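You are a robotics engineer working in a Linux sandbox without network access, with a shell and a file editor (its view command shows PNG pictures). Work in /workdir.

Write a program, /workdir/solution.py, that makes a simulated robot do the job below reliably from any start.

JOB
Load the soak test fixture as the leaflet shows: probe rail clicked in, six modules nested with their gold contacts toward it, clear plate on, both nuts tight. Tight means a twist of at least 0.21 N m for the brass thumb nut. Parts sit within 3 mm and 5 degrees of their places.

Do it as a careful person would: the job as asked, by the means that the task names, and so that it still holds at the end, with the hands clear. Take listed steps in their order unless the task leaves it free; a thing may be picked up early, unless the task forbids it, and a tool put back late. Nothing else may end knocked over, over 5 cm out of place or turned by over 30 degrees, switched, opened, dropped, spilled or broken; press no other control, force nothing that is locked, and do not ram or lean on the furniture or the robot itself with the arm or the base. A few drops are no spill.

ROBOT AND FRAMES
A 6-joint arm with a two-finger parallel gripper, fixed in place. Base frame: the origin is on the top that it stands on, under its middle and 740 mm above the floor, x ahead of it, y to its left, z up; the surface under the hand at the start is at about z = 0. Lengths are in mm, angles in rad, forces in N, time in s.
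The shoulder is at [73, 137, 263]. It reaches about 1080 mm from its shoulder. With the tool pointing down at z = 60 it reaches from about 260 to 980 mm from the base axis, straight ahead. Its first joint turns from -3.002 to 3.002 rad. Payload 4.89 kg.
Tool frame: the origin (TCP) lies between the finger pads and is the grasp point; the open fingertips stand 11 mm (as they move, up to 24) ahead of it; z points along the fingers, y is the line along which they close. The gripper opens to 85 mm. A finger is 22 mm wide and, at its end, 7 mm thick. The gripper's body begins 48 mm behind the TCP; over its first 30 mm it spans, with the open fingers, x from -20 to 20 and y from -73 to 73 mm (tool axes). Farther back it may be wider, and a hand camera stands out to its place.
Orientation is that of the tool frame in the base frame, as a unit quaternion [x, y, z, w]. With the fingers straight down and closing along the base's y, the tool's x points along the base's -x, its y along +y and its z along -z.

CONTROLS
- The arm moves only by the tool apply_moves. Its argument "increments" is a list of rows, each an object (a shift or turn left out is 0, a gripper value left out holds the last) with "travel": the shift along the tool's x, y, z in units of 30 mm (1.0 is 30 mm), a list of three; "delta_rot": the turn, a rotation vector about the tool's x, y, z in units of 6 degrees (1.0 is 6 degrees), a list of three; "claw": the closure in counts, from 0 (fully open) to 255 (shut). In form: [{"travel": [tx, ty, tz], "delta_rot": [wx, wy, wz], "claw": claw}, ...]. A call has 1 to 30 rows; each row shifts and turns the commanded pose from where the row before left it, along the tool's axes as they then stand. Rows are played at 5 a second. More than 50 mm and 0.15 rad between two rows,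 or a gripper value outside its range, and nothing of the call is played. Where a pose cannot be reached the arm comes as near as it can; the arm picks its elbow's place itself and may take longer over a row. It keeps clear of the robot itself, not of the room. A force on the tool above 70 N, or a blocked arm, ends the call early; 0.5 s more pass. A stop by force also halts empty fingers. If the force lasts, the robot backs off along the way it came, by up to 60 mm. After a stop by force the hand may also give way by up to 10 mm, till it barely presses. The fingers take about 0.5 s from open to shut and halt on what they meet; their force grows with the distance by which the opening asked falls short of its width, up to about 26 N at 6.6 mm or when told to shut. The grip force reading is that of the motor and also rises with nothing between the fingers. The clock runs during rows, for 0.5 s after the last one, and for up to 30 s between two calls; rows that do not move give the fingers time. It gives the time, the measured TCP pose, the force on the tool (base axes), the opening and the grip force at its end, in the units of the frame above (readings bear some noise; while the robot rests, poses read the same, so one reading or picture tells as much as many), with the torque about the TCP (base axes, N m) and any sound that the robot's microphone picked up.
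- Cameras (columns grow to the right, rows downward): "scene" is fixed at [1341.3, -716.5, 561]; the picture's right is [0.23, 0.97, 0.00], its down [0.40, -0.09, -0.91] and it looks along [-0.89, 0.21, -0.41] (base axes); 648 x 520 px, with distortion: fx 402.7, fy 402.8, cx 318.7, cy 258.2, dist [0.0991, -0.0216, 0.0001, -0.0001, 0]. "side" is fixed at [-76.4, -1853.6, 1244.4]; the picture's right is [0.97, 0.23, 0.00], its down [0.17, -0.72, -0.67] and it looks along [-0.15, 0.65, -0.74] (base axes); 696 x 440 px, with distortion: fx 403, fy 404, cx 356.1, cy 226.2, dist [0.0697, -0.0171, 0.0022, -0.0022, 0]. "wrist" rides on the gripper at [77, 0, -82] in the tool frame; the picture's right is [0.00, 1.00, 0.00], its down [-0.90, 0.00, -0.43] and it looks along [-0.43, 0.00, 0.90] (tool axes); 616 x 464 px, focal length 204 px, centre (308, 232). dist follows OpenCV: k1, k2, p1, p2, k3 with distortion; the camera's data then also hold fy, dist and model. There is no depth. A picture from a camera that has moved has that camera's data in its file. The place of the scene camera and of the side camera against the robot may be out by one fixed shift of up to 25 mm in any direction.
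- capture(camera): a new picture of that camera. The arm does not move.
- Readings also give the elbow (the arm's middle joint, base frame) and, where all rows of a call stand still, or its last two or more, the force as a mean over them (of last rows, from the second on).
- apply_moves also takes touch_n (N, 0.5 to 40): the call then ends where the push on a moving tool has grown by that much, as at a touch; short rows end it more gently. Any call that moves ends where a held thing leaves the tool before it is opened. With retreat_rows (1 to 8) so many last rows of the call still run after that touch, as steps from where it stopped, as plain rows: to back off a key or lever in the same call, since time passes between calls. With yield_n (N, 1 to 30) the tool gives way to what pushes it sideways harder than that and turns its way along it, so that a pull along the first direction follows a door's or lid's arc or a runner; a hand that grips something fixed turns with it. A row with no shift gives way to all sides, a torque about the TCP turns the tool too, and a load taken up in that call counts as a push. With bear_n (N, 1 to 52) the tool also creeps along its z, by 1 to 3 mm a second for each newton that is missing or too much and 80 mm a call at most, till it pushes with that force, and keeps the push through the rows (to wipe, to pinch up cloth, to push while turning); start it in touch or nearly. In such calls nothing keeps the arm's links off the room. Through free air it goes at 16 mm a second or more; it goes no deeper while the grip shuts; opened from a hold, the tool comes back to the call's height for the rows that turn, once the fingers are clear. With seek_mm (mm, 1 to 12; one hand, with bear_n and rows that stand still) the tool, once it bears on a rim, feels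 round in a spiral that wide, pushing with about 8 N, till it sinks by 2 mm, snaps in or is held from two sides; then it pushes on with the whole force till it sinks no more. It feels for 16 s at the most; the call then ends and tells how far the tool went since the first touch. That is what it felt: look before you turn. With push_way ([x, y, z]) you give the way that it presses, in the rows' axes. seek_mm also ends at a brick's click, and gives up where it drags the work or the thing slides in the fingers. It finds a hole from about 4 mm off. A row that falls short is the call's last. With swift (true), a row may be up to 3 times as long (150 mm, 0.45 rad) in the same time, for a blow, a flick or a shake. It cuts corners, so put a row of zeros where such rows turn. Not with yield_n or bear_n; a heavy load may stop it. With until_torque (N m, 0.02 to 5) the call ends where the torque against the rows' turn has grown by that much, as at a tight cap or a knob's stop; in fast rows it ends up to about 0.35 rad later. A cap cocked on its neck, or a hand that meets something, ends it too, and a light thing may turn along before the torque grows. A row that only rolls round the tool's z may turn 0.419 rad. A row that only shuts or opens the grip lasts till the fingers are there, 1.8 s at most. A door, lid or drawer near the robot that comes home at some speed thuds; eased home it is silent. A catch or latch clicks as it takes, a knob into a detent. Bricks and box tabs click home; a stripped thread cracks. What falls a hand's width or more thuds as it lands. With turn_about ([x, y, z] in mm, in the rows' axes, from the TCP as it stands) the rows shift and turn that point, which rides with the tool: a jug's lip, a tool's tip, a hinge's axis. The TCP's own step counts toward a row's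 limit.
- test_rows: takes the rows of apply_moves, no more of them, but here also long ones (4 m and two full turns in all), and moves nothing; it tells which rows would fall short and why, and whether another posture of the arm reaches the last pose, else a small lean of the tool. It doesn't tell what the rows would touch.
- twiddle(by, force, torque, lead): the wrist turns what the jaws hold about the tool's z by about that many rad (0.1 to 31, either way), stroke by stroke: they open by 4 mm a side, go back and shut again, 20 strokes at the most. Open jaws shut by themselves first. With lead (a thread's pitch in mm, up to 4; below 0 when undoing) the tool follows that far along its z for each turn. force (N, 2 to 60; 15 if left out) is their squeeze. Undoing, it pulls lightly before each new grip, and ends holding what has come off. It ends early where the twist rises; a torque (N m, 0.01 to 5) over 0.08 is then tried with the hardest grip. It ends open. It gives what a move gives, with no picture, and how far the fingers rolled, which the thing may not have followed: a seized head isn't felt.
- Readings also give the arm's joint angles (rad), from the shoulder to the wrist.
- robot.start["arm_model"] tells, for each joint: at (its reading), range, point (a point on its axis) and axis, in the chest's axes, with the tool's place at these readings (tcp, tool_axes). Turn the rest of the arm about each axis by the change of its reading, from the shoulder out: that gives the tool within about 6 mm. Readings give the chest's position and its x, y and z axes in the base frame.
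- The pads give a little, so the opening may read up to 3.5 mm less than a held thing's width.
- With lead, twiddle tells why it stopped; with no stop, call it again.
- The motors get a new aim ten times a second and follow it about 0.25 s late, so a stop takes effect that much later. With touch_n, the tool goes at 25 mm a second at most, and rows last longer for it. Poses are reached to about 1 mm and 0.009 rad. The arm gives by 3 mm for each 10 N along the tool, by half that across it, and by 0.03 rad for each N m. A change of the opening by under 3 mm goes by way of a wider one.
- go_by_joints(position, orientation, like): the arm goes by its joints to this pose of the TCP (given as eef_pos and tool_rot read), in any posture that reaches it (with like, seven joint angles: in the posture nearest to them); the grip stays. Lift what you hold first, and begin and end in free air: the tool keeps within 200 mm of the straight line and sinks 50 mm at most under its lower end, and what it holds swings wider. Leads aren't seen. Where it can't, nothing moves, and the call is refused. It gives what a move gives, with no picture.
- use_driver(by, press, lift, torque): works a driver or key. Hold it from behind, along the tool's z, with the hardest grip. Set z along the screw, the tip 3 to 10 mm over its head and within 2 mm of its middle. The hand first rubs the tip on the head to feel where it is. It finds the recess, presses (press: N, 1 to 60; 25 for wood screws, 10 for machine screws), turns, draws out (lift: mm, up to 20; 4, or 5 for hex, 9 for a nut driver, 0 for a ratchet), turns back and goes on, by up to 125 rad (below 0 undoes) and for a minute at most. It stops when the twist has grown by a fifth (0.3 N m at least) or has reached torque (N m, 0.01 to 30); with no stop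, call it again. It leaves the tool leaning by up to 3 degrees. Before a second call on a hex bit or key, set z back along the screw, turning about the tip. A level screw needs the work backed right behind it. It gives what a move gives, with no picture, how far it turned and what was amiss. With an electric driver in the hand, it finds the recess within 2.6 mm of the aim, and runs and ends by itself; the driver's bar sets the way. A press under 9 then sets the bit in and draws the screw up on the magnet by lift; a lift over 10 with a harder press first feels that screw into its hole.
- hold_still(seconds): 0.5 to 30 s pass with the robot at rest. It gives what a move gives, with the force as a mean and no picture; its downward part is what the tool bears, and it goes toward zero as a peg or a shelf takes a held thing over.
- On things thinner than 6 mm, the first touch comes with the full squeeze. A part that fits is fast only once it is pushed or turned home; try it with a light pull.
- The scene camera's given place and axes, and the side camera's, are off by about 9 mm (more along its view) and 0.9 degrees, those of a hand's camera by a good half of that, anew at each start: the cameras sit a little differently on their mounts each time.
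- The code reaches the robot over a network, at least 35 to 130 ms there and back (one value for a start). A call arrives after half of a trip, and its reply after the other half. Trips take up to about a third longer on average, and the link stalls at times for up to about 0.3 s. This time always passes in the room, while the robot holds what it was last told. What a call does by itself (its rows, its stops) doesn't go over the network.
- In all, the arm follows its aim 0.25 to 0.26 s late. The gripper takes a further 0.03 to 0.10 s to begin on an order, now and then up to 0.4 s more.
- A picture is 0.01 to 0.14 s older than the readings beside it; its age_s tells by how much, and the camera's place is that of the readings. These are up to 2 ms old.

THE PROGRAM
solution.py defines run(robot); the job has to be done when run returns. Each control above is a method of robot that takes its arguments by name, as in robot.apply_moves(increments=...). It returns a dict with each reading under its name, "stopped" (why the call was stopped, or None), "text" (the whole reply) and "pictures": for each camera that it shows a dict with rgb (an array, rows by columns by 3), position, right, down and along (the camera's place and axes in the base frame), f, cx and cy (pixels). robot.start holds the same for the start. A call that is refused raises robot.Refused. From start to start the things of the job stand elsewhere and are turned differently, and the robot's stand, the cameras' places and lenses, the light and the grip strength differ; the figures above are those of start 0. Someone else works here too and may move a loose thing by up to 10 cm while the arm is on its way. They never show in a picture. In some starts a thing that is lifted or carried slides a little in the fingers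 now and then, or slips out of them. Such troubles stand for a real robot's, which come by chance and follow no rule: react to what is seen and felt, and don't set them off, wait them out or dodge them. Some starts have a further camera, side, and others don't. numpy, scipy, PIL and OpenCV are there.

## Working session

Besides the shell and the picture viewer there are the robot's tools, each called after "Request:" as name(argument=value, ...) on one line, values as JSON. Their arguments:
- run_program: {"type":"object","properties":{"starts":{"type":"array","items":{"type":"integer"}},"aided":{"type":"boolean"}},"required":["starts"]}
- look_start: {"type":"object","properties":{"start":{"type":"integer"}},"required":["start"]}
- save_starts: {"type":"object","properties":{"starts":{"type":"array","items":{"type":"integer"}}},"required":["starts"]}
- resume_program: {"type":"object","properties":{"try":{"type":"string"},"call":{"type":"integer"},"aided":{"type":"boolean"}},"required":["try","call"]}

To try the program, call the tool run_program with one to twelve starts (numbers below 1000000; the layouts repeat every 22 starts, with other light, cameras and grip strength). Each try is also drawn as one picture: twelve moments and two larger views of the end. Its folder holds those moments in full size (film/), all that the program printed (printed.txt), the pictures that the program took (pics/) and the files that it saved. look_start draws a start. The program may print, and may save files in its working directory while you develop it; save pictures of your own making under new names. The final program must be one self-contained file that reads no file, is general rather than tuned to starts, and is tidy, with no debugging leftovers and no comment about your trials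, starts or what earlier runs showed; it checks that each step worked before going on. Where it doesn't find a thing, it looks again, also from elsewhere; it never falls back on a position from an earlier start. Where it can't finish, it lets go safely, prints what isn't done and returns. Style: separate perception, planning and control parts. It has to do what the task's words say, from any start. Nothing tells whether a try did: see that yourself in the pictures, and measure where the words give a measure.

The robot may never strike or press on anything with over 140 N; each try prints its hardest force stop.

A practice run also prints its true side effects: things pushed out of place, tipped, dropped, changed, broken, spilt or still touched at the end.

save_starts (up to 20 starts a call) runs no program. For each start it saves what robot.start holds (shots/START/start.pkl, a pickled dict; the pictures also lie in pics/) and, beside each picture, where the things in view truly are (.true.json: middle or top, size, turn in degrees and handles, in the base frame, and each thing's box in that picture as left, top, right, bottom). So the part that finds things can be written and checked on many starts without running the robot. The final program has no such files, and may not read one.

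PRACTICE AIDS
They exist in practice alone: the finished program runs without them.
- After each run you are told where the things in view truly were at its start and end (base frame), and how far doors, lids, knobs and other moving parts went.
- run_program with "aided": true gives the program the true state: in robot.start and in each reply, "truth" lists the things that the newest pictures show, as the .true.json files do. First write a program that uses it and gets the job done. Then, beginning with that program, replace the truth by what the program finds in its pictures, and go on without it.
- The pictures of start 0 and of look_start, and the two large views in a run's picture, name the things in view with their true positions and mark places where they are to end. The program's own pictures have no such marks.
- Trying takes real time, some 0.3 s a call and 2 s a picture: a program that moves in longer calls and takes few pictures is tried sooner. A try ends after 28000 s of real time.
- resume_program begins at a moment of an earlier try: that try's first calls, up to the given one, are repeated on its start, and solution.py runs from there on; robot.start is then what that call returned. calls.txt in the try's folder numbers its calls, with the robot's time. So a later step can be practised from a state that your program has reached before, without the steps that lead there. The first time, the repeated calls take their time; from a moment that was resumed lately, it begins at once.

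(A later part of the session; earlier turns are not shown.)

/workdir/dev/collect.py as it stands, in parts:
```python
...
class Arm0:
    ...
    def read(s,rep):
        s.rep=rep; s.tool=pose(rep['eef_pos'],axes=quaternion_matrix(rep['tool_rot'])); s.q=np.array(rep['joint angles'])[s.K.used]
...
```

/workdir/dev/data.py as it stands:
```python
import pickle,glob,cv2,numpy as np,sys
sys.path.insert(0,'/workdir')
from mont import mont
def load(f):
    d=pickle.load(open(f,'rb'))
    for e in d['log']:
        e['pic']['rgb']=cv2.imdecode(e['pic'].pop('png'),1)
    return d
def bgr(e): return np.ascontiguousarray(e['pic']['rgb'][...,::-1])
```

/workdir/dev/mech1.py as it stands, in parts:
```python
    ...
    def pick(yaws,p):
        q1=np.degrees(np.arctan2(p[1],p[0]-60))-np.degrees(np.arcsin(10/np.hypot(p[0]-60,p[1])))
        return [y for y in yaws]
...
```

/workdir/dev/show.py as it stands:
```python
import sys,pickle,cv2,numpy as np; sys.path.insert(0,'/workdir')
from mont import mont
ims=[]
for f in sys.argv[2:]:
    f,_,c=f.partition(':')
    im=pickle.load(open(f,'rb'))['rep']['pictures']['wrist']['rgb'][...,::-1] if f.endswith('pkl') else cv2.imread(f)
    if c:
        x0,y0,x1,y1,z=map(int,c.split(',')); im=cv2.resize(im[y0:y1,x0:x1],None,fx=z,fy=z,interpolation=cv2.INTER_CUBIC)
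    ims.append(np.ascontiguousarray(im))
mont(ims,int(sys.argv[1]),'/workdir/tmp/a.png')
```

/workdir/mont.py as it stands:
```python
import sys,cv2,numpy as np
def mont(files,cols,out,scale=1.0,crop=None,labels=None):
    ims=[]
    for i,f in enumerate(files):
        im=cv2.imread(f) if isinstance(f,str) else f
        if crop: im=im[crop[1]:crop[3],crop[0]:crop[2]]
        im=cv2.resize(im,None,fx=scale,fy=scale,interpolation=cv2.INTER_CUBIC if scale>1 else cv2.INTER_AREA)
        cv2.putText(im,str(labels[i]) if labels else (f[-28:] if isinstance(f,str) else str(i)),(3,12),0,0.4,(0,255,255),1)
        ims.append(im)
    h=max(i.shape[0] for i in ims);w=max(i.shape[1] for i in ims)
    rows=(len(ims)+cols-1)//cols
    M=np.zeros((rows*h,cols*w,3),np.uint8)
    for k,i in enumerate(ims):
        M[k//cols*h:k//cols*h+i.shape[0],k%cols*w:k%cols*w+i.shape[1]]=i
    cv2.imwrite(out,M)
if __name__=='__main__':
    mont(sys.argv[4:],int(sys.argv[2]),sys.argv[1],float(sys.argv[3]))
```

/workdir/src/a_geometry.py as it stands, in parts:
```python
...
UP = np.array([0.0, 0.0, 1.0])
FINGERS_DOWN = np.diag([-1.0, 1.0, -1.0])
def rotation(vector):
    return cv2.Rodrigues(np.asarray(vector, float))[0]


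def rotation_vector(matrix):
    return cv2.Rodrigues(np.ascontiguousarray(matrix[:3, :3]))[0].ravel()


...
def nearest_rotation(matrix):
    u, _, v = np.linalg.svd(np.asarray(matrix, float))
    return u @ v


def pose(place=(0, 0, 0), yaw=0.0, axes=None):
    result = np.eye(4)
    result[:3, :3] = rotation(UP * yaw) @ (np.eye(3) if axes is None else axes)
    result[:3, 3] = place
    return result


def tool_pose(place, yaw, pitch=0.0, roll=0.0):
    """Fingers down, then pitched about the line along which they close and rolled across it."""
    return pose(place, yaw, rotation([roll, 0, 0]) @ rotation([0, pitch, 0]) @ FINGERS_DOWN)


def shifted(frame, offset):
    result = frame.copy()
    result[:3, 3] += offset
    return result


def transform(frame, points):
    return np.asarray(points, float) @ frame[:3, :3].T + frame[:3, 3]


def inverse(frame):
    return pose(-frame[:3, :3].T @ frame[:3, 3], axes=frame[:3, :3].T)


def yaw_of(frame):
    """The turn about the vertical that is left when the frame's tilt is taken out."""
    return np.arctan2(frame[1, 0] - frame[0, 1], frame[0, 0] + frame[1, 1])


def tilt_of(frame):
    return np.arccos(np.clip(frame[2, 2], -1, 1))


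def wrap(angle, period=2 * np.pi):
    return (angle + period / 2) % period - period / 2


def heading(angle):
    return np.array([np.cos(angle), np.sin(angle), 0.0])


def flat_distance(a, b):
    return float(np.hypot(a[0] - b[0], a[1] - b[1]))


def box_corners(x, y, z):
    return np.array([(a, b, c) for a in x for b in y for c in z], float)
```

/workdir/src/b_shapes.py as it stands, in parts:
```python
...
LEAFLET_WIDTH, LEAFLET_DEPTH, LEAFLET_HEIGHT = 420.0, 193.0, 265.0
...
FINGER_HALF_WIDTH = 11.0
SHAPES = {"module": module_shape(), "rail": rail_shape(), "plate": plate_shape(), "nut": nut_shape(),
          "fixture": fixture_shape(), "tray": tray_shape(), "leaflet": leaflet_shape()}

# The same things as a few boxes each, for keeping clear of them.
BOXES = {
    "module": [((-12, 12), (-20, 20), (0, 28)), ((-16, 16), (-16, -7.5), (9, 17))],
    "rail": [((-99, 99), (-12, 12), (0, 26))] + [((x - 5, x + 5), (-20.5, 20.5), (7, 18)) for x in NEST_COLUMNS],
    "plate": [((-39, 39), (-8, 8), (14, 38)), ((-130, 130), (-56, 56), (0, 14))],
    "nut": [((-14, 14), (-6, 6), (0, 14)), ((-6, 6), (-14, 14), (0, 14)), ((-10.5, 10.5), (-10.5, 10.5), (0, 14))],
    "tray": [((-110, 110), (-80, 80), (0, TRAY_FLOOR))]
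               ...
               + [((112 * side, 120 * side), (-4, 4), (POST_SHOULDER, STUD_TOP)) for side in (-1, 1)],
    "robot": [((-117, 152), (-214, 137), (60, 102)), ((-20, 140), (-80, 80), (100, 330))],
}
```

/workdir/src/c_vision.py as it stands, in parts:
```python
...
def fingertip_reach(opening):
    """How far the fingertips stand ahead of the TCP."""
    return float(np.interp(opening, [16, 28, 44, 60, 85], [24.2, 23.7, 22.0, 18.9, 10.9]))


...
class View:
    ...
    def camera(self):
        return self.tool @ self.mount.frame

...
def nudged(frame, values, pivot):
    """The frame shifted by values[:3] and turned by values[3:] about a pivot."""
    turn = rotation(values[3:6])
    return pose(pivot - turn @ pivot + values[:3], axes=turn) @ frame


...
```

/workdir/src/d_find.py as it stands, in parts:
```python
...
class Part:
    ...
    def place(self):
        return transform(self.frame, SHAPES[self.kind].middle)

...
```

```bash
cd /workdir; cat > /tmp/t.py <<'E'
import sys; sys.path.insert(0,'/workdir/dev')
from lib import *
import pickle
for s in (0,1,7,15):
    st=pickle.load(open(f'/workdir/shots/{s}/start.pkl','rb'))
    K=Kinematics(st); print(s,st['eef_pos'],st['tool_rot'],st['opening'])
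    if s==0: print(K.points,K.axes,K.limits,K.home,K.tool); print({k:(v if k!='rgb' else 0) for k,v in st['pictures']['wrist'].items()})
print([ (s,pickle.load(open(f'/workdir/shots/{s}/start.pkl','rb'))['eef_pos']) for s in range(22) if glob.glob(f'/workdir/shots/{s}')])
E
python /tmp/t.py; ls shots; python dev/show.py 3 shots/0/pics/*scene.png:300,0,600,300,2 shots/7/pics/*scene.png shots/1/pics/*scene.png
```

```text
0 [449.8, 96.9, 287.2] [0.0, 1.0, 0.0, 0.0] 85.1
[[ 60.     0.01 263.1 ]
 [ 73.27 137.41 263.1 ]
 [-22.5   15.   679.8 ]
 [337.8  -19.83 529.5 ]
 [350.08 106.57 529.5 ]
 [449.58  96.89 429.5 ]] [[ 0.   0.   1. ]
 [ 0.1  1.   0. ]
 [ 0.1  1.   0. ]
 [-0.1 -1.   0. ]
 [-1.   0.1 -0. ]
 [ 0.  -0.  -1. ]] [[-2.97  2.97]
 [-1.66  1.95]
 [ 0.03  2.86]
 [-1.15  4.76]
 [-2.97  2.97]
 [-3.05  3.05]] [-0.1  -0.2   2.16  1.96  1.57 -0.1 ] [[ -1.    -0.     0.   449.58]
 [ -0.     1.    -0.    96.89]
 [  0.    -0.    -1.   287.4 ]
 [  0.     0.     0.     1.  ]]
{'position': array([372.9,  96.3, 368.9]), 'right': array([-0.,  1.,  0.]), 'down': array([0.9 , 0.  , 0.43]), 'along': array([ 0.43,  0.  , -0.9 ]), 'f': 204.3, 'cx': 308.0, 'cy': 232.0, 'age_s': 0.018, 'rgb': 0}
1 [415.0, -378.2, 278.6] [-0.001, 1.0, 0.0, 0.0] 85.2
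7 [519.5, 249.8, 354.1] [0.0, 1.0, 0.0, 0.0] 85.2
15 [417.3, 391.9, 277.4] [0.0, 1.0, 0.0, 0.0] 85.1
[(0, [449.8, 96.9, 287.2]), (1, [415.0, -378.2, 278.6]), (2, [498.3, -170.7, 313.4]), (3, [625.7, 49.1, 268.1]), (4, [506.5, 84.4, 311.0]), (5, [395.8, -235.7, 284.9]), (6, [584.2, 93.3, 264.9]), (7, [519.5, 249.8, 354.1]), (8, [208.9, -577.5, 289.5]), (9, [380.7, -372.7, 294.3]), (10, [476.5, 101.7, 270.2]), (11, [400.0, -213.0, 302.8]), (12, [450.9, -200.9, 296.8]), (13, [282.4, -576.3, 280.9]), (14, [195.2, -423.4, 315.8]), (15, [417.3, 391.9, 277.4]), (16, [449.7, 130.8, 334.1]), (17, [615.8, 216.4, 353.0]), (18, [448.9, -92.7, 349.0]), (19, [223.0, -399.6, 308.2]), (20, [449.5, -139.4, 286.9]), (21, [255.7, -452.9, 294.1])]
0
1
10
11
12
13
14
15
16
17
18
19
2
20
21
3
4
5
6
7
8
9[ WARN:0@0.034] global loadsave.cpp:275 findDecoder imread_('shots/0/pics/*scene.png'): can't open/read file: check file path/integrity
Traceback (most recent call last):
  File "/workdir/dev/show.py", line 8, in <module>
    x0,y0,x1,y1,z=map(int,c.split(',')); im=cv2.resize(im[y0:y1,x0:x1],None,fx=z,fy=z,interpolation=cv2.INTER_CUBIC)
                                                       ~~^^^^^^^^^^^^^
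TypeError: 'NoneType' object is not subscriptable
```

View /workdir/tmp/a.png

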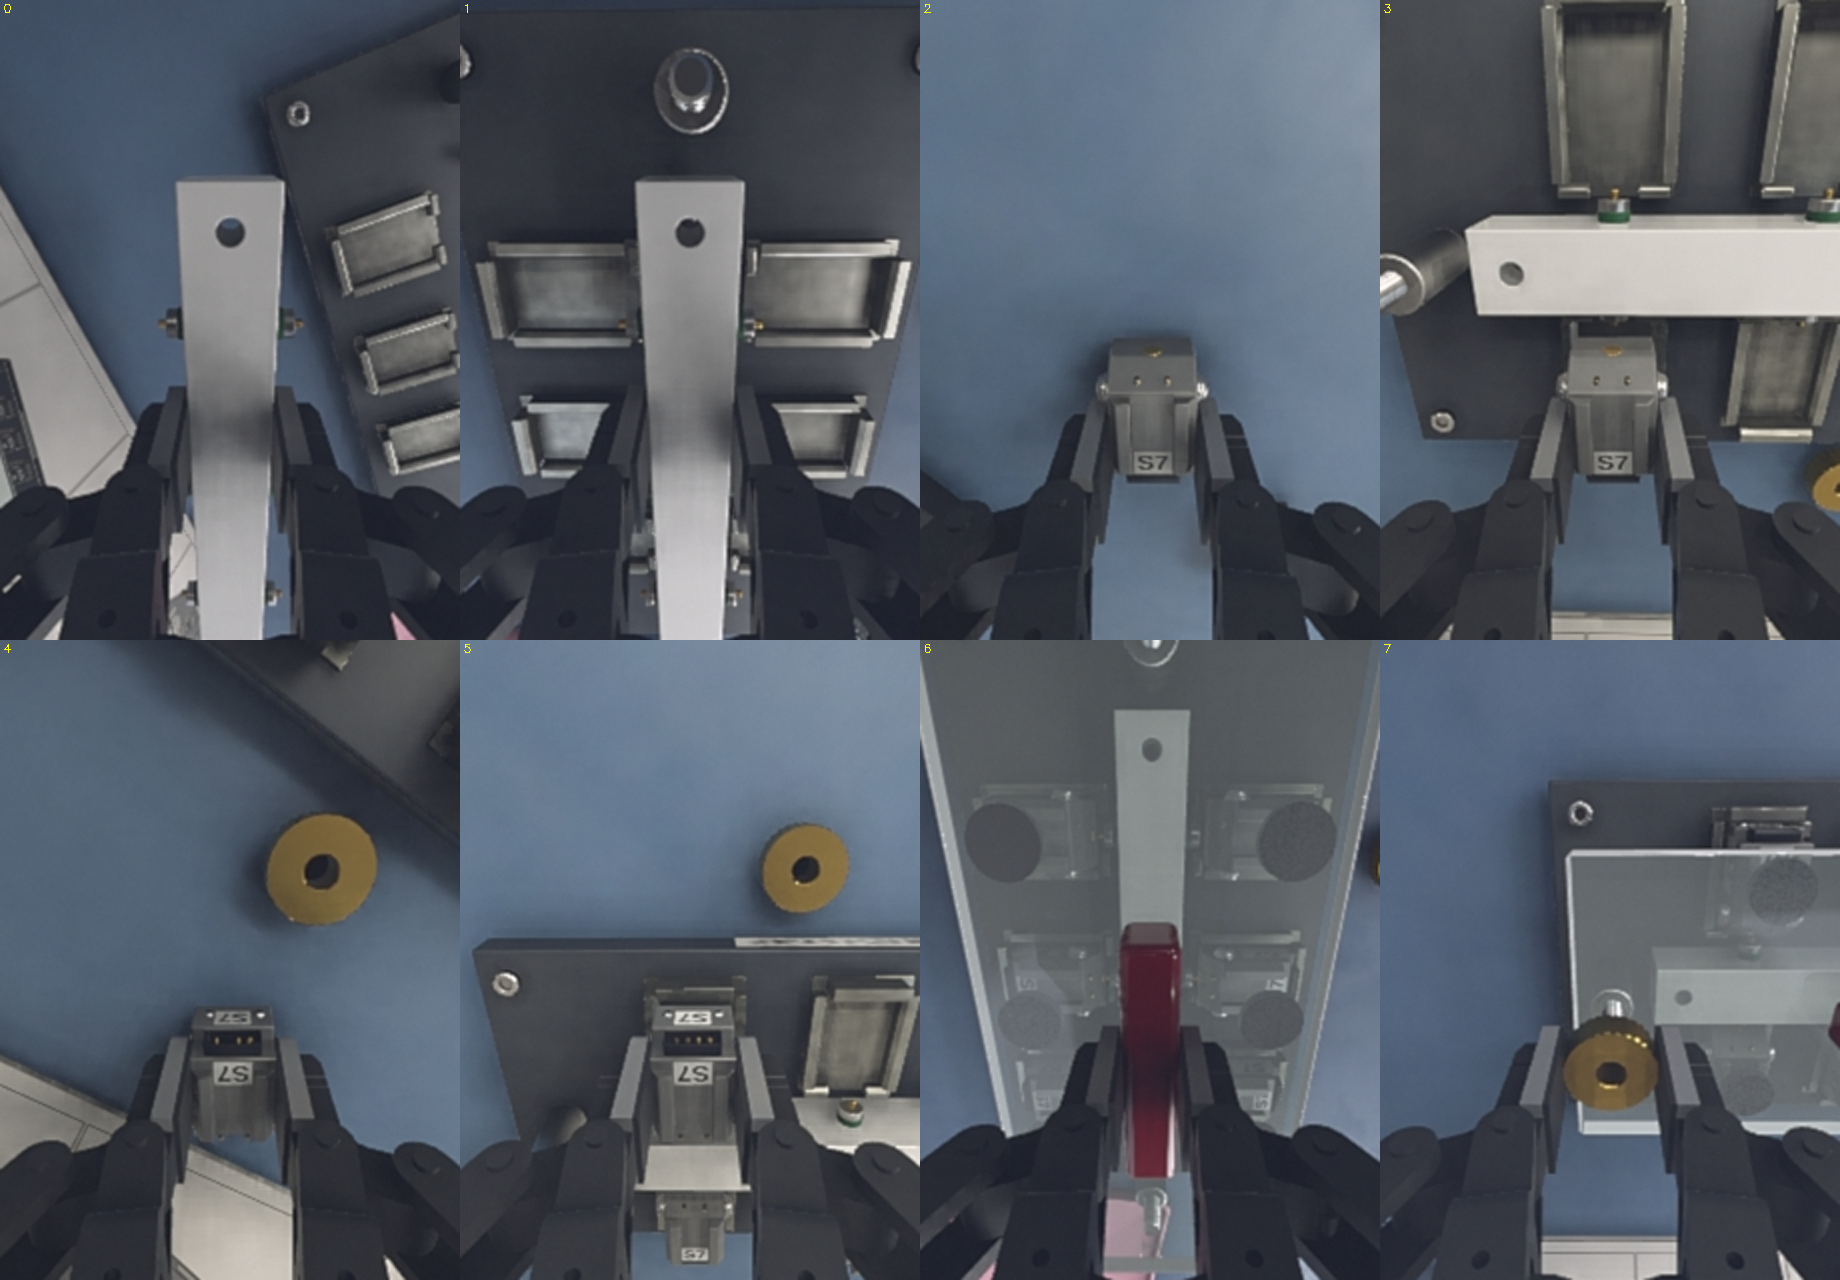

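```bash
cd /workdir; ls shots/0/pics; python dev/show.py 3 shots/0/pics/000_scene.png shots/7/pics/000_scene.png shots/21/pics/000_scene.png; for s in 0 7 21; do cat shots/$s/pics/000_scene.json | tr -d ' \n'; echo; done
```

```text
000_scene.json
000_scene.png
000_scene.true.json
000_side.json
000_side.png
000_side.true.json
000_wrist.json
000_wrist.png
000_wrist.true.json
{"position":[1341.3,-716.5,561.0],"right":[0.2276,0.9738,0.0],"down":[0.4016,-0.0939,-0.911],"along":[-0.8871,0.2074,-0.4124],"f":402.7,"cx":318.7,"cy":258.2,"fy":402.8,"dist":[0.0991,-0.0216,0.0001,-0.0001,0],"model":"radial","age_s":0.108}
{"position":[1646.3,1351.8,1235.4],"right":[-0.265,0.9643,0.0],"down":[0.6551,0.18,-0.7338],"along":[-0.7076,-0.1944,-0.6794],"f":332.1,"cx":318.7,"cy":258.2,"fy":332.1,"dist":[0.0991,-0.0216,0.0001,-0.0001,0],"model":"radial","age_s":0.039}
{"position":[1719.7,873.4,1472.1],"right":[-0.2008,0.9796,0.0],"down":[0.6769,0.1387,-0.7229],"along":[-0.7081,-0.1451,-0.691],"f":407.7,"cx":318.7,"cy":258.2,"fy":407.7,"dist":[0.0991,-0.0216,0.0001,-0.0001,0],"model":"radial","age_s":0.098}
```

View /workdir/tmp/a.png

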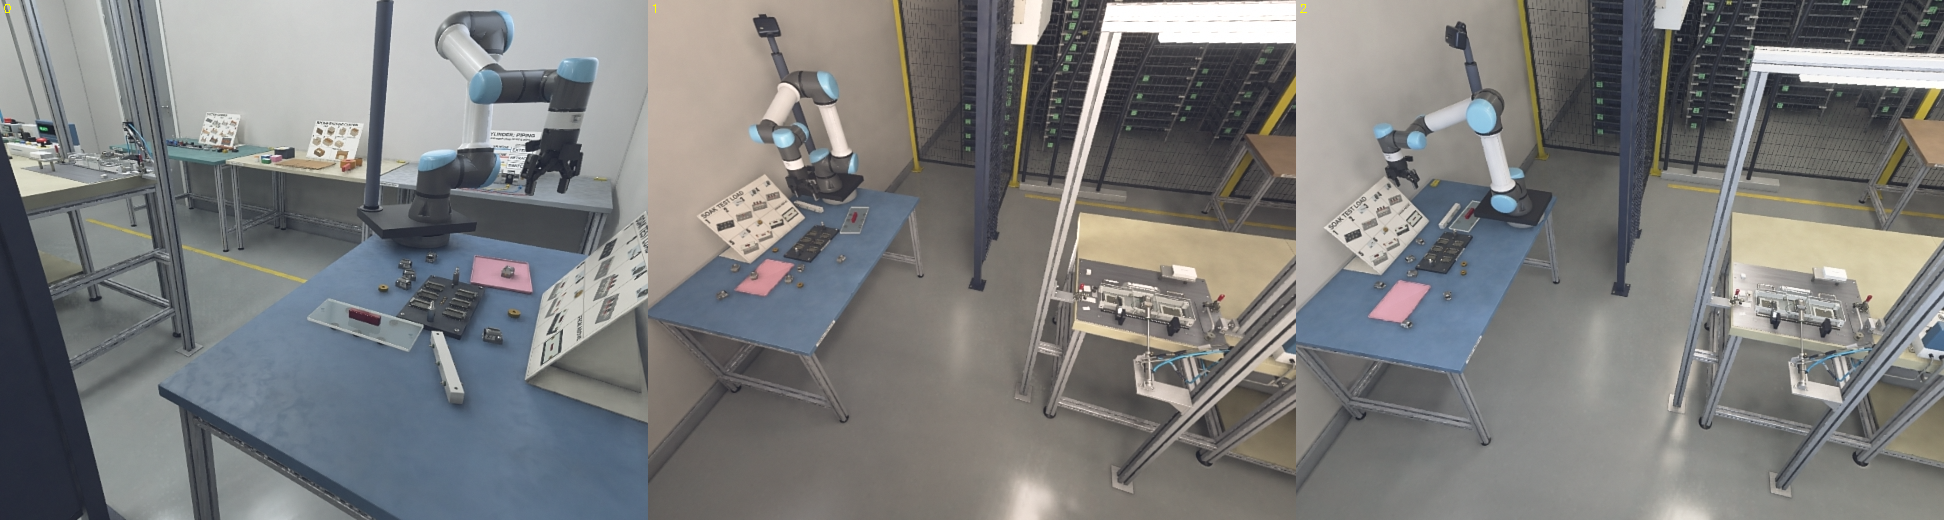

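```bash
cd /workdir; cat > /tmp/t.py <<'E'
import json,numpy as np,cv2
A=[];b=[]
for s,px in ((0,(384,20)),(0,(372,205)),(7,(132,62)),(21,(176,72))):
    c=json.load(open(f'/workdir/shots/{s}/pics/000_scene.json'))
    K=np.array([[c['f'],0,c['cx']],[0,c['fy'],c['cy']],[0,0,1]])
    u=cv2.undistortPoints(np.array([[px]],float),K,np.array(c['dist'])).ravel()
    r=np.array(c['along'])+u[0]*np.array(c['right'])+u[1]*np.array(c['down'])
    n=np.array([-r[1],r[0]]);n/=np.linalg.norm(n);A.append(n);b.append(n@c['position'][:2])
x=np.linalg.lstsq(np.array(A),np.array(b),rcond=None)[0];print(x,np.array(A)@x-b)
E
python /tmp/t.py
```

```text
[ -97.43796194 -166.06366787] [ 0.60098483  0.13756324  2.97331783 -3.38428032]
```

```bash
cd /workdir; python - <<'E'
import re
p='src/b_shapes.py'; s=open(p).read()
s=s.replace('''    "robot": [((-117, 152), (-214, 137), (60, 102)), ((-20, 140), (-80, 80), (100, 330))],
}''','''    "robot": [((-117, 152), (-214, 137), (60, 102)), ((-20, 140), (-80, 80), (100, 330)),
              ((-125, -65), (-198, -138), (100, 1000))],
}
GRIP_WIDTHS = {"module": 24.0, "rail": 24.0, "plate": 16.0, "nut": 28.0}''')
s=s.replace("# The same things as a few boxes each, for keeping clear of them.","# The same things as a few boxes each, for keeping clear of them. The fingers take a part by its first box.")
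s=s.replace('''    "nut": [((-14, 14), (-6, 6), (0, 14)), ((-6, 6), (-14, 14), (0, 14)), ((-10.5, 10.5), (-10.5, 10.5), (0, 14))],''','''    "nut": [((-13, 13), (-13, 13), (0, 14))],''')
open(p,'w').write(s)
E
cat > src/k_kin.py <<'E'


# =====================================================================================
# Planning: the arm's reach
# =====================================================================================

def tool_yaw(tool):
    return yaw_of(tool[:3, :3] @ FINGERS_DOWN)


def tool_lean(tool):
    """The tool's tilt as a rotation vector in its own yawed frame."""
    return rotation_vector(rotation(-UP * tool_yaw(tool)) @ tool[:3, :3] @ FINGERS_DOWN)


class Kinematics:
    """The arm's joints as screw axes, taken from the robot's own arm model."""

    MARGINS = np.array([0.1, 0.1, 0.16, 0.1, 0.1, 0.07])

    def __init__(self, start):
        model = start["arm_model"]
        chest = pose(start["chest position"], axes=nearest_rotation(np.transpose(start["chest axes"])))
        self.used = [i for i, axis in enumerate(model["axis"]) if np.linalg.norm(axis) > 0.5]
        self.home = np.array(model["at"])[self.used]
        self.limits = np.array(model["range"])[self.used]
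        self.points = transform(chest, model["point"])[self.used]
        axes = np.array(model["axis"])[self.used] @ chest[:3, :3].T
        self.axes = axes / np.linalg.norm(axes, axis=1, keepdims=True)
        self.tool = chest @ pose(model["tcp"], axes=nearest_rotation(np.transpose(model["tool_axes"])))

    def forward(self, joints):
        """The tool's pose, and a point on and the direction of each joint's axis."""
        motion, points, axes = np.eye(4), np.zeros((6, 3)), np.zeros((6, 3))
        for i in range(6):
            points[i] = motion[:3, :3] @ self.points[i] + motion[:3, 3]
            axes[i] = motion[:3, :3] @ self.axes[i]
            step = np.eye(4)
            step[:3, :3] = rotation(axes[i] * (joints[i] - self.home[i]))
            step[:3, 3] = points[i] - step[:3, :3] @ points[i]
            motion = step @ motion
        return motion @ self.tool, points, axes

    def solve(self, target, seed):
        """The joint angles near the seed that give this pose, or None."""
        joints = np.array(seed, float)
        for _ in range(25):
            tool, points, axes = self.forward(joints)
            error = np.r_[target[:3, 3] - tool[:3, 3], 300 * rotation_vector(target[:3, :3] @ tool[:3, :3].T)]
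            if np.linalg.norm(error) < 0.5:
                return joints
            jacobian = np.r_[np.cross(axes, tool[:3, 3] - points).T, 300 * axes.T]
            step = np.linalg.solve(jacobian.T @ jacobian + 25 * np.eye(6), jacobian.T @ error)
            joints += step * min(1.0, 0.4 / np.abs(step).max())
        return None

    def azimuth(self, place):
        return np.arctan2(place[1] - self.points[0, 1], place[0] - self.points[0, 0])

    def radius(self, place):
        return flat_distance(place, self.points[0])

    def joints_for(self, target):
        """Joint angles for this pose in the arm's starting posture, whatever their limits, or None."""
        swing = wrap(self.azimuth(target[:3, 3]) - self.azimuth(self.tool[:3, 3]))
        seed = self.home.copy()
        seed[0] += swing
        seed[5] += wrap(swing - tool_yaw(target) + tool_yaw(self.tool))
        joints = self.solve(target, seed)
        return None if joints is None else np.r_[joints[:5], wrap(joints[5])]

    def within_limits(self, joints, share=1.0):
        """Whether the joints keep this share of their margins from the ends of their ranges."""
        if joints is None:
            return False
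        return bool(np.all(np.minimum(joints - self.limits[:, 0], self.limits[:, 1] - joints) > share * self.MARGINS))

    def glide(self, start, end, step, turn):
        """Poses from start (left out) to end, turning the way round that the wrist's range allows."""
        shift, yaw, lean = end[:3, 3] - start[:3, 3], tool_yaw(start), tool_lean(start)
        yaw_change, lean_change = wrap(tool_yaw(end) - yaw), tool_lean(end) - lean
        before, after = self.joints_for(start), self.joints_for(end)
        if before is not None and after is not None:
            by_joints = after[0] - before[0] - (after[5] - before[5])
            yaw_change += 2 * np.pi * round((by_joints - yaw_change) / (2 * np.pi))
        angle = np.hypot(yaw_change, np.linalg.norm(lean_change))
        count = int(max(1, np.ceil(np.linalg.norm(shift) / step), np.ceil(angle / turn)))
        return [pose(start[:3, 3] + s * shift, yaw + s * yaw_change, rotation(lean + s * lean_change) @ FINGERS_DOWN)
                for s in np.arange(1, count + 1) / count]
E
cat > src/l_plan.py <<'E'


# =====================================================================================
# Planning: obstacles, routes, viewpoints and grasps
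# =====================================================================================

FAR = 40.0
TRANSIT_MARGIN, TRANSIT_HEIGHT = 14.0, 70.0


class Obstacles:
    """Convex solids, each bounded by planes in 26 directions of its own frame."""

    DIRECTIONS = np.array([way / np.linalg.norm(way) for way in box_corners(*[(-1, 0, 1)] * 3) if way.any()])

    def __init__(self, solids):
        self.normals = np.array([self.DIRECTIONS @ frame[:3, :3].T for frame, _, _ in solids], np.float32)
        self.offsets = np.array([(transform(frame, corners) @ normals.T).max(axis=0) + padding
                                 for (frame, corners, padding), normals in zip(solids, self.normals)], np.float32)

    def clearance(self, balls):
        """The least distance, up to FAR, between the solids and balls given as rows of x, y, z and radius."""
        low, high = (balls[:, :3] - balls[:, 3:]).min(axis=0), (balls[:, :3] + balls[:, 3:]).max(axis=0)
        gaps = self.normals @ ((low + high) / 2) - np.abs(self.normals) @ ((high - low) / 2) - self.offsets
        near = gaps.max(axis=1) < FAR
        distances = self.normals[near] @ balls[:, :3].T.astype(np.float32) - self.offsets[near, :, None]
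        return float(np.min(distances.max(axis=1) - balls[:, 3], initial=FAR))


def room_obstacles(scene, gripped=None):
    """All that is known to stand in the room, but for the body of a part that is being gripped."""
    def boxes(kind, frame, padding=0.0, first=0):
        return [(frame, box_corners(*box), padding) for box in BOXES[kind][first:]]

    endless, wall = (-3000, 3000), scene.bench[0, 1]
    solids = boxes("robot", np.eye(4), 3.0) + boxes("fixture", scene.fixture)
    solids += [(np.eye(4), box_corners(endless, endless, (-50, 0)), 0.0),
               (scene.fixture, box_corners(endless, (wall - 500, wall), endless), 12.0)]
    if scene.leaflet is not None:
        face = pose(axes=rotation([np.arctan2(LEAFLET_DEPTH, LEAFLET_HEIGHT), 0, 0]))
        solids.append((scene.leaflet @ face, transform(inverse(face), SHAPES["leaflet"].hull), 10.0))
    if scene.tray is not None:
        solids += boxes("tray", scene.tray)
    for part in scene.loose + scene.fitted:
        solids += boxes(part.kind, part.frame, first=int(part is gripped))
    return Obstacles(solids)


def hand_balls(opening):
    """The gripper, the camera and the wrist as balls in the tool's frame."""
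    half, tip = opening / 2, fingertip_reach(opening)
    pad = box_corners(np.linspace(-FINGER_HALF_WIDTH, FINGER_HALF_WIDTH, 6), (half, half + 7), tip - np.arange(4) * 7)
    finger = np.r_[np.c_[pad, np.zeros(len(pad))], [(0, half + 9, tip - 26, 8), (0, half + 15, tip - 42, 13),
                                                    (0, half / 2 + 32, tip - 62, 17), (0, half / 4 + 43, -63, 20)]]
    return np.r_[finger, finger * [1, -1, 1, 1],
                 [(0, 0, -68, 24), (0, 0, -105, 42), (0, 0, -150, 42), (0, 0, -195, 44), (0, 0, -242, 58),
                  (77, 0, -86, 28), (45, 0, -100, 22)]]


def part_balls(kind, frame):
    """Points all over a part at this pose."""
    points = np.concatenate([box_corners(*(np.linspace(low, high, int((high - low) / 12) + 2) for low, high in box))
                             for box in BOXES[kind]])
    return np.c_[transform(frame, points), np.zeros(len(points))]


class Router:
    """Finds ways among the obstacles for the arm, with the hand and its load given as balls."""

    def __init__(self, kinematics, obstacles, *bodies):
        self.kinematics, self.obstacles, self.bodies = kinematics, obstacles, bodies

    def lowest(self, tool):
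        return min(np.min(transform(tool, body[:, :3])[:, 2] - body[:, 3]) for body in self.bodies)

    def clearance(self, tool, joints=None, share=1.0):
        """The clearance at a pose; far below zero where the arm cannot take it."""
        joints = self.kinematics.joints_for(tool) if joints is None else joints
        if not self.kinematics.within_limits(joints, share):
            return -np.inf
        _, points, axes = self.kinematics.forward(joints)
        arm = np.r_[np.linspace(points[2], points[3], 7), [points[3] + 45 * axes[3], points[4]]]
        groups = [np.c_[transform(tool, body[:, :3]), body[:, 3]] for body in self.bodies]
        return min(self.obstacles.clearance(balls) for balls in groups + [np.c_[arm, np.full(len(arm), 56)]])

    def is_free(self, waypoints, margin, step):
        joints = self.kinematics.joints_for(waypoints[0])
        for start, end in zip(waypoints, waypoints[1:]):
            for tool in self.kinematics.glide(start, end, step, step / 200):
                joints = None if joints is None else self.kinematics.solve(tool, joints)
                if joints is None or self.clearance(tool, joints, 0.4) < margin:
                    return False
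        return True

    def above(self, tool):
        """The nearest pose straight above this one that is in free air, or None."""
        least = max(0.0, TRANSIT_HEIGHT - self.lowest(tool))
        raised = (shifted(tool, UP * rise) for rise in least + np.arange(0, 100, 12))
        return next((top for top in raised if self.clearance(top, share=0.4) > TRANSIT_MARGIN + 2), None)

    def way_out(self, start, backward=False):
        """Waypoints from a tight spot into free air, the first being the spot itself, or None."""
        margin = min(2.0, self.clearance(shifted(start, UP * 3), share=0.2) - 0.7)
        ways = [[]]
        if backward and tilt_of(start[:3, :3] @ FINGERS_DOWN) > 0.1:
            ways.insert(0, [-65 * start[:3, 2]])
        ways += [[UP * 13, UP * 13 + distance * heading(tool_yaw(start) + angle)]
                 for distance in (30, 60, 110, 170) for angle in np.arange(12) * np.pi / 6]
        for offsets in ways:
            waypoints = [start] + [shifted(start, offset) for offset in offsets]
            top = self.above(waypoints[-1])
            if top is not None and self.is_free((waypoints + [top])[:2], margin, 6) \
                    and self.is_free(waypoints[1:] + [top], 4.0, 8):
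                return waypoints + [top]
        return None

    def transit(self, start, goal, open_place):
        """Waypoints between two poses in free air, as low as may be, or None. Detours lean toward an open place."""
        margin = min(TRANSIT_MARGIN, self.clearance(start, share=0.2) - 1, self.clearance(goal, share=0.2) - 1)
        height, chance = max(start[2, 3], goal[2, 3]), np.random.default_rng(0)
        ways = [[]] + [[shifted(end, UP * (height + rise - end[2, 3])) for end in (start, goal)] for rise in (0, 25, 60)]
        for spread in np.linspace(40, 200, 120):
            shares = np.sort(chance.random(chance.integers(1, 3)))
            ways.append([self.detour(start, goal, share, open_place, spread, chance) for share in shares])
        return next((way + [goal] for way in ways if all(self.clearance(tool) > margin for tool in way)
                     and self.is_free([start] + way + [goal], margin, 14)), None)

    def detour(self, start, goal, share, open_place, spread, chance):
        between = self.kinematics.glide(start, goal, 20, 0.1)
        tool = between[int(share * len(between))]
        offset = (open_place - tool[:3, 3]) * [1, 1, 0] * chance.random() * spread / 200
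        offset += np.r_[chance.normal(0, spread / 3, 2), chance.random() * spread * 1.4]
        return pose(tool[:3, 3] + offset, chance.normal(0, spread / 400), tool[:3, :3])

    def viewpoints(self, start, place, distance):
        """Poses in free air from which the hand camera looks at a place, the handiest first."""
        options = []
        for cost, slant, pitch in ((0, 0.28, 0), (0.6, 0, 0), (1, 0.5, 0), (1.5, -0.3, 0), (3, -0.6, -0.45)):
            for turn in np.arange(-5, 7) * np.pi / 6:
                yaw = tool_yaw(start) + turn
                tool = tool_pose((0, 0, 0), yaw, pitch)
                ray = np.sin(slant) * heading(yaw) - np.cos(slant) * UP
                tool[:3, 3] = place - ray * distance - (tool @ CAMERA_ON_TOOL)[:3, 3]
                options.append((cost + 0.2 * abs(turn), tool))
        for _, tool in sorted(options, key=lambda option: option[0]):
            if self.clearance(tool) > TRANSIT_MARGIN + 2 and self.lowest(tool) > TRANSIT_HEIGHT - 20:
                yield tool


class Grasp:
    """A way to take a part: the tool's pose in the part's frame before and after the fingers close.

    The two differ where the fingers come in rolled and turn the part square to their pads."""

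    def __init__(self, kind, tip, yaw, pitch, cost, fits=True, roll=0.0, width=None):
        self.width = width or GRIP_WIDTHS[kind]
        square = tool_pose(tip + UP * FINGER_HALF_WIDTH * abs(np.sin(pitch)), yaw, pitch)
        self.holding = shifted(square, -square[:3, 2] * fingertip_reach(self.width))
        self.taking = nudged(self.holding, np.r_[0, 0, 4 * abs(roll), roll * heading(yaw)], square[:3, 3])
        self.cost, self.fits = cost + 1.5 * abs(pitch) + 10 * abs(roll), fits and roll == 0
        self.spare = 28 * abs(roll)


def list_grasps(kind):
    """The grasps of a part. Those that don't fit it into the fixture serve to move it to a better place."""
    pitches = np.radians([0, 15, -15, 30, -30, 45, -45, 60, -60])
    if kind == "module":
        holds = [((0, 7.5, 11.5), yaw, 0, True, None) for yaw in (np.pi / 2, -np.pi / 2)]
        holds += [((0, 0, 4), yaw, 2, False, 39.5) for yaw in (0, np.pi)]
    elif kind == "rail":
        holds = [((x, 0, 12), yaw, 0, abs(x) < 50, None) for x in (-30, 30, -82, 82) for yaw in (0, np.pi)]
    elif kind == "plate":
        holds = [((x, 0, 17), yaw, abs(x) / 15, True, None) for x in (0, -18, 18) for yaw in (0, np.pi)]
    else:
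        holds = [((0, 0, 2.5), yaw, 0, True, None) for yaw in np.arange(12) * np.pi / 6]
    return sorted((Grasp(kind, np.array(tip, float), yaw, pitch, cost + 4 * (not fits),
                         fits and (kind != "nut" or pitch == 0), roll, width)
                   for tip, yaw, cost, fits, width in holds for pitch in pitches
                   for roll in ((0, 0.22, -0.22, 0.45, -0.45) if kind in ("rail", "module") else (0,))),
                  key=lambda grasp: grasp.cost)


GRASPS = {kind: list_grasps(kind) for kind in GRIP_WIDTHS}

# How far above its place a part is clear of the fixture, and how far above it first meets a pin, wall or stud.
HOVER_HEIGHTS = {"module": 36.0, "rail": 26.0, "plate": 36.0, "nut": 18.0}
ENTRY_HEIGHTS = {"module": 11.0, "rail": 13.0, "plate": 19.0, "nut": 3.0}
RELEASE_GAP = 13.0


class Transfer:
    """A planned move of a part to a goal: its place in the fixture or, failing that, a better spot on the bench."""

    def __init__(self, part, grasp, opening, goal, final):
        self.part, self.grasp, self.opening, self.goal, self.final = part, grasp, opening, goal, final


class Planner:
    def __init__(self, kinematics, scene):
        self.kinematics, self.scene = kinematics, scene

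    def router(self, opening, kind=None, held=None):
        """A router for the hand, with a part of this kind at `held` in the tool's frame if it carries one."""
        load = [] if kind is None else [part_balls(kind, held)]
        return Router(self.kinematics, room_obstacles(self.scene), hand_balls(opening), *load)

    def possible_picks(self, part, fitting):
        """The grasps that are in reach and clear, each with the opening to come in with, best first."""
        around, beside, picks = room_obstacles(self.scene), room_obstacles(self.scene, part), []
        for grasp in GRASPS[part.kind]:
            if len(picks) >= 12 and grasp.cost > picks[0][0] + 1:
                break
            tool = part.frame @ grasp.taking
            joints = self.kinematics.joints_for(tool) if grasp.fits or not fitting else None
            if joints is None or Router(self.kinematics, beside, hand_balls(grasp.width)).clearance(tool, joints) < 1.5:
                continue
            openings = grasp.width + grasp.spare + np.array([20, 14, 10, 7])
            room = [min(Router(self.kinematics, around, hand_balls(opening)).clearance(tool, joints), 2.4)
                    for opening in openings]
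            if max(room) >= 1.5:
                narrower = int(np.argmax(room))
                picks.append((grasp.cost + 0.4 * narrower + 0.02 * abs(joints[5]), grasp, openings[narrower]))
        return [(grasp, opening) for _, grasp, opening in sorted(picks, key=lambda pick: pick[0])]

    def can_take(self, part, grasp, opening):
        if self.router(opening).way_out(part.frame @ grasp.taking, backward=True) is None:
            return False
        with self.scene.without(part):
            return self.router(grasp.width, part.kind, inverse(grasp.holding)).way_out(part.frame @ grasp.taking) is not None

    def can_leave(self, part, held, width, goal):
        """Whether a part at `held` in the tool's frame can be put at the goal and let go there."""
        tool = goal @ inverse(held)
        with self.scene.without(part):
            if any(self.router(width + gap).clearance(tool) < 0.5 for gap in (0, RELEASE_GAP)):
                return False
            return self.router(width, part.kind, held).way_out(shifted(tool, UP * HOVER_HEIGHTS[part.kind])) is not None

    def free_spots(self, part, frames):
        """These poses of a part, shifted to bare and handy spots on the bench, the nearest first."""
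        scene = self.scene
        grid = transform(scene.fixture, box_corners(*(np.arange(low + 90, high - 90, 40) for low, high in scene.bench.T), [0]))
        with scene.without(part):
            obstacles = room_obstacles(scene)
        for spot in sorted(grid, key=lambda spot: flat_distance(spot, part.place)):
            if 400 < self.kinematics.radius(spot) < 780:
                for frame in frames:
                    goal = shifted(frame, (spot - transform(frame, SHAPES[part.kind].middle)) * [1, 1, 0])
                    balls = part_balls(part.kind, goal)
                    if scene.on_bench(balls[:, :3], 40) and obstacles.clearance(balls, floor=False) > 28:
                        yield goal

    def fitting(self, part, goals):
        """A transfer of a part straight to one of these poses in the fixture, or None."""
        for grasp, opening in self.possible_picks(part, True):
            reachable = (goal for goal in goals if self.can_leave(part, inverse(grasp.holding), grasp.width, goal))
            goal = next(reachable, None)
            if goal is not None and self.can_take(part, grasp, opening):
                return Transfer(part, grasp, opening, goal, True)
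        return None

    def parking(self, part, held, width):
        """An upright pose on the bench at which a part held like this can be left, or None."""
        frames = [pose(yaw=yaw_of(part.frame) + turn) for turn in np.pi / 4 * np.array([1, -1, 0, 2, -2, 3, -3, 4])]
        spots = itertools.islice(self.free_spots(part, frames), 60)
        return next((goal for goal in spots if self.can_leave(part, held, width, goal)), None)

    def relocation(self, part):
        """A transfer of a part to a spot where it is easier to take, or None."""
        for grasp, opening in self.possible_picks(part, False)[:8]:
            if self.can_take(part, grasp, opening):
                goal = self.parking(part, inverse(grasp.holding), grasp.width)
                if goal is not None:
                    return Transfer(part, grasp, opening, goal, False)
        return None
E
python - <<'E'
p='/workdir/src/l_plan.py'; s=open(p).read()
s=s.replace('''def room_obstacles(scene, gripped=None):
    """All that is known to stand in the room, but for the body of a part that is being gripped."""''','''def room_obstacles(scene, gripped=None, floor=0.0):
    """All that is known to stand in the room, but for the body of a part that is being gripped."""''')
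s=s.replace("box_corners(endless, endless, (-50, 0))","box_corners(endless, endless, (floor - 50, floor))")
s=s.replace("            obstacles = room_obstacles(scene)\n","            obstacles = room_obstacles(scene, floor=-FAR)\n").replace("obstacles.clearance(balls, floor=False)","obstacles.clearance(balls)")
open(p,'w').write(s)
p='/workdir/src/a_geometry.py'; s=open(p).read()
s='''"""Loads the soak test fixture: probe rail, six modules, clear plate and two thumb nuts.

Everything is found with the hand camera. The file has four parts: geometry, perception,
planning and control."""

import contextlib
import itertools

'''+s
open(p,'w').write(s)
E
```

```text
(no output)
```

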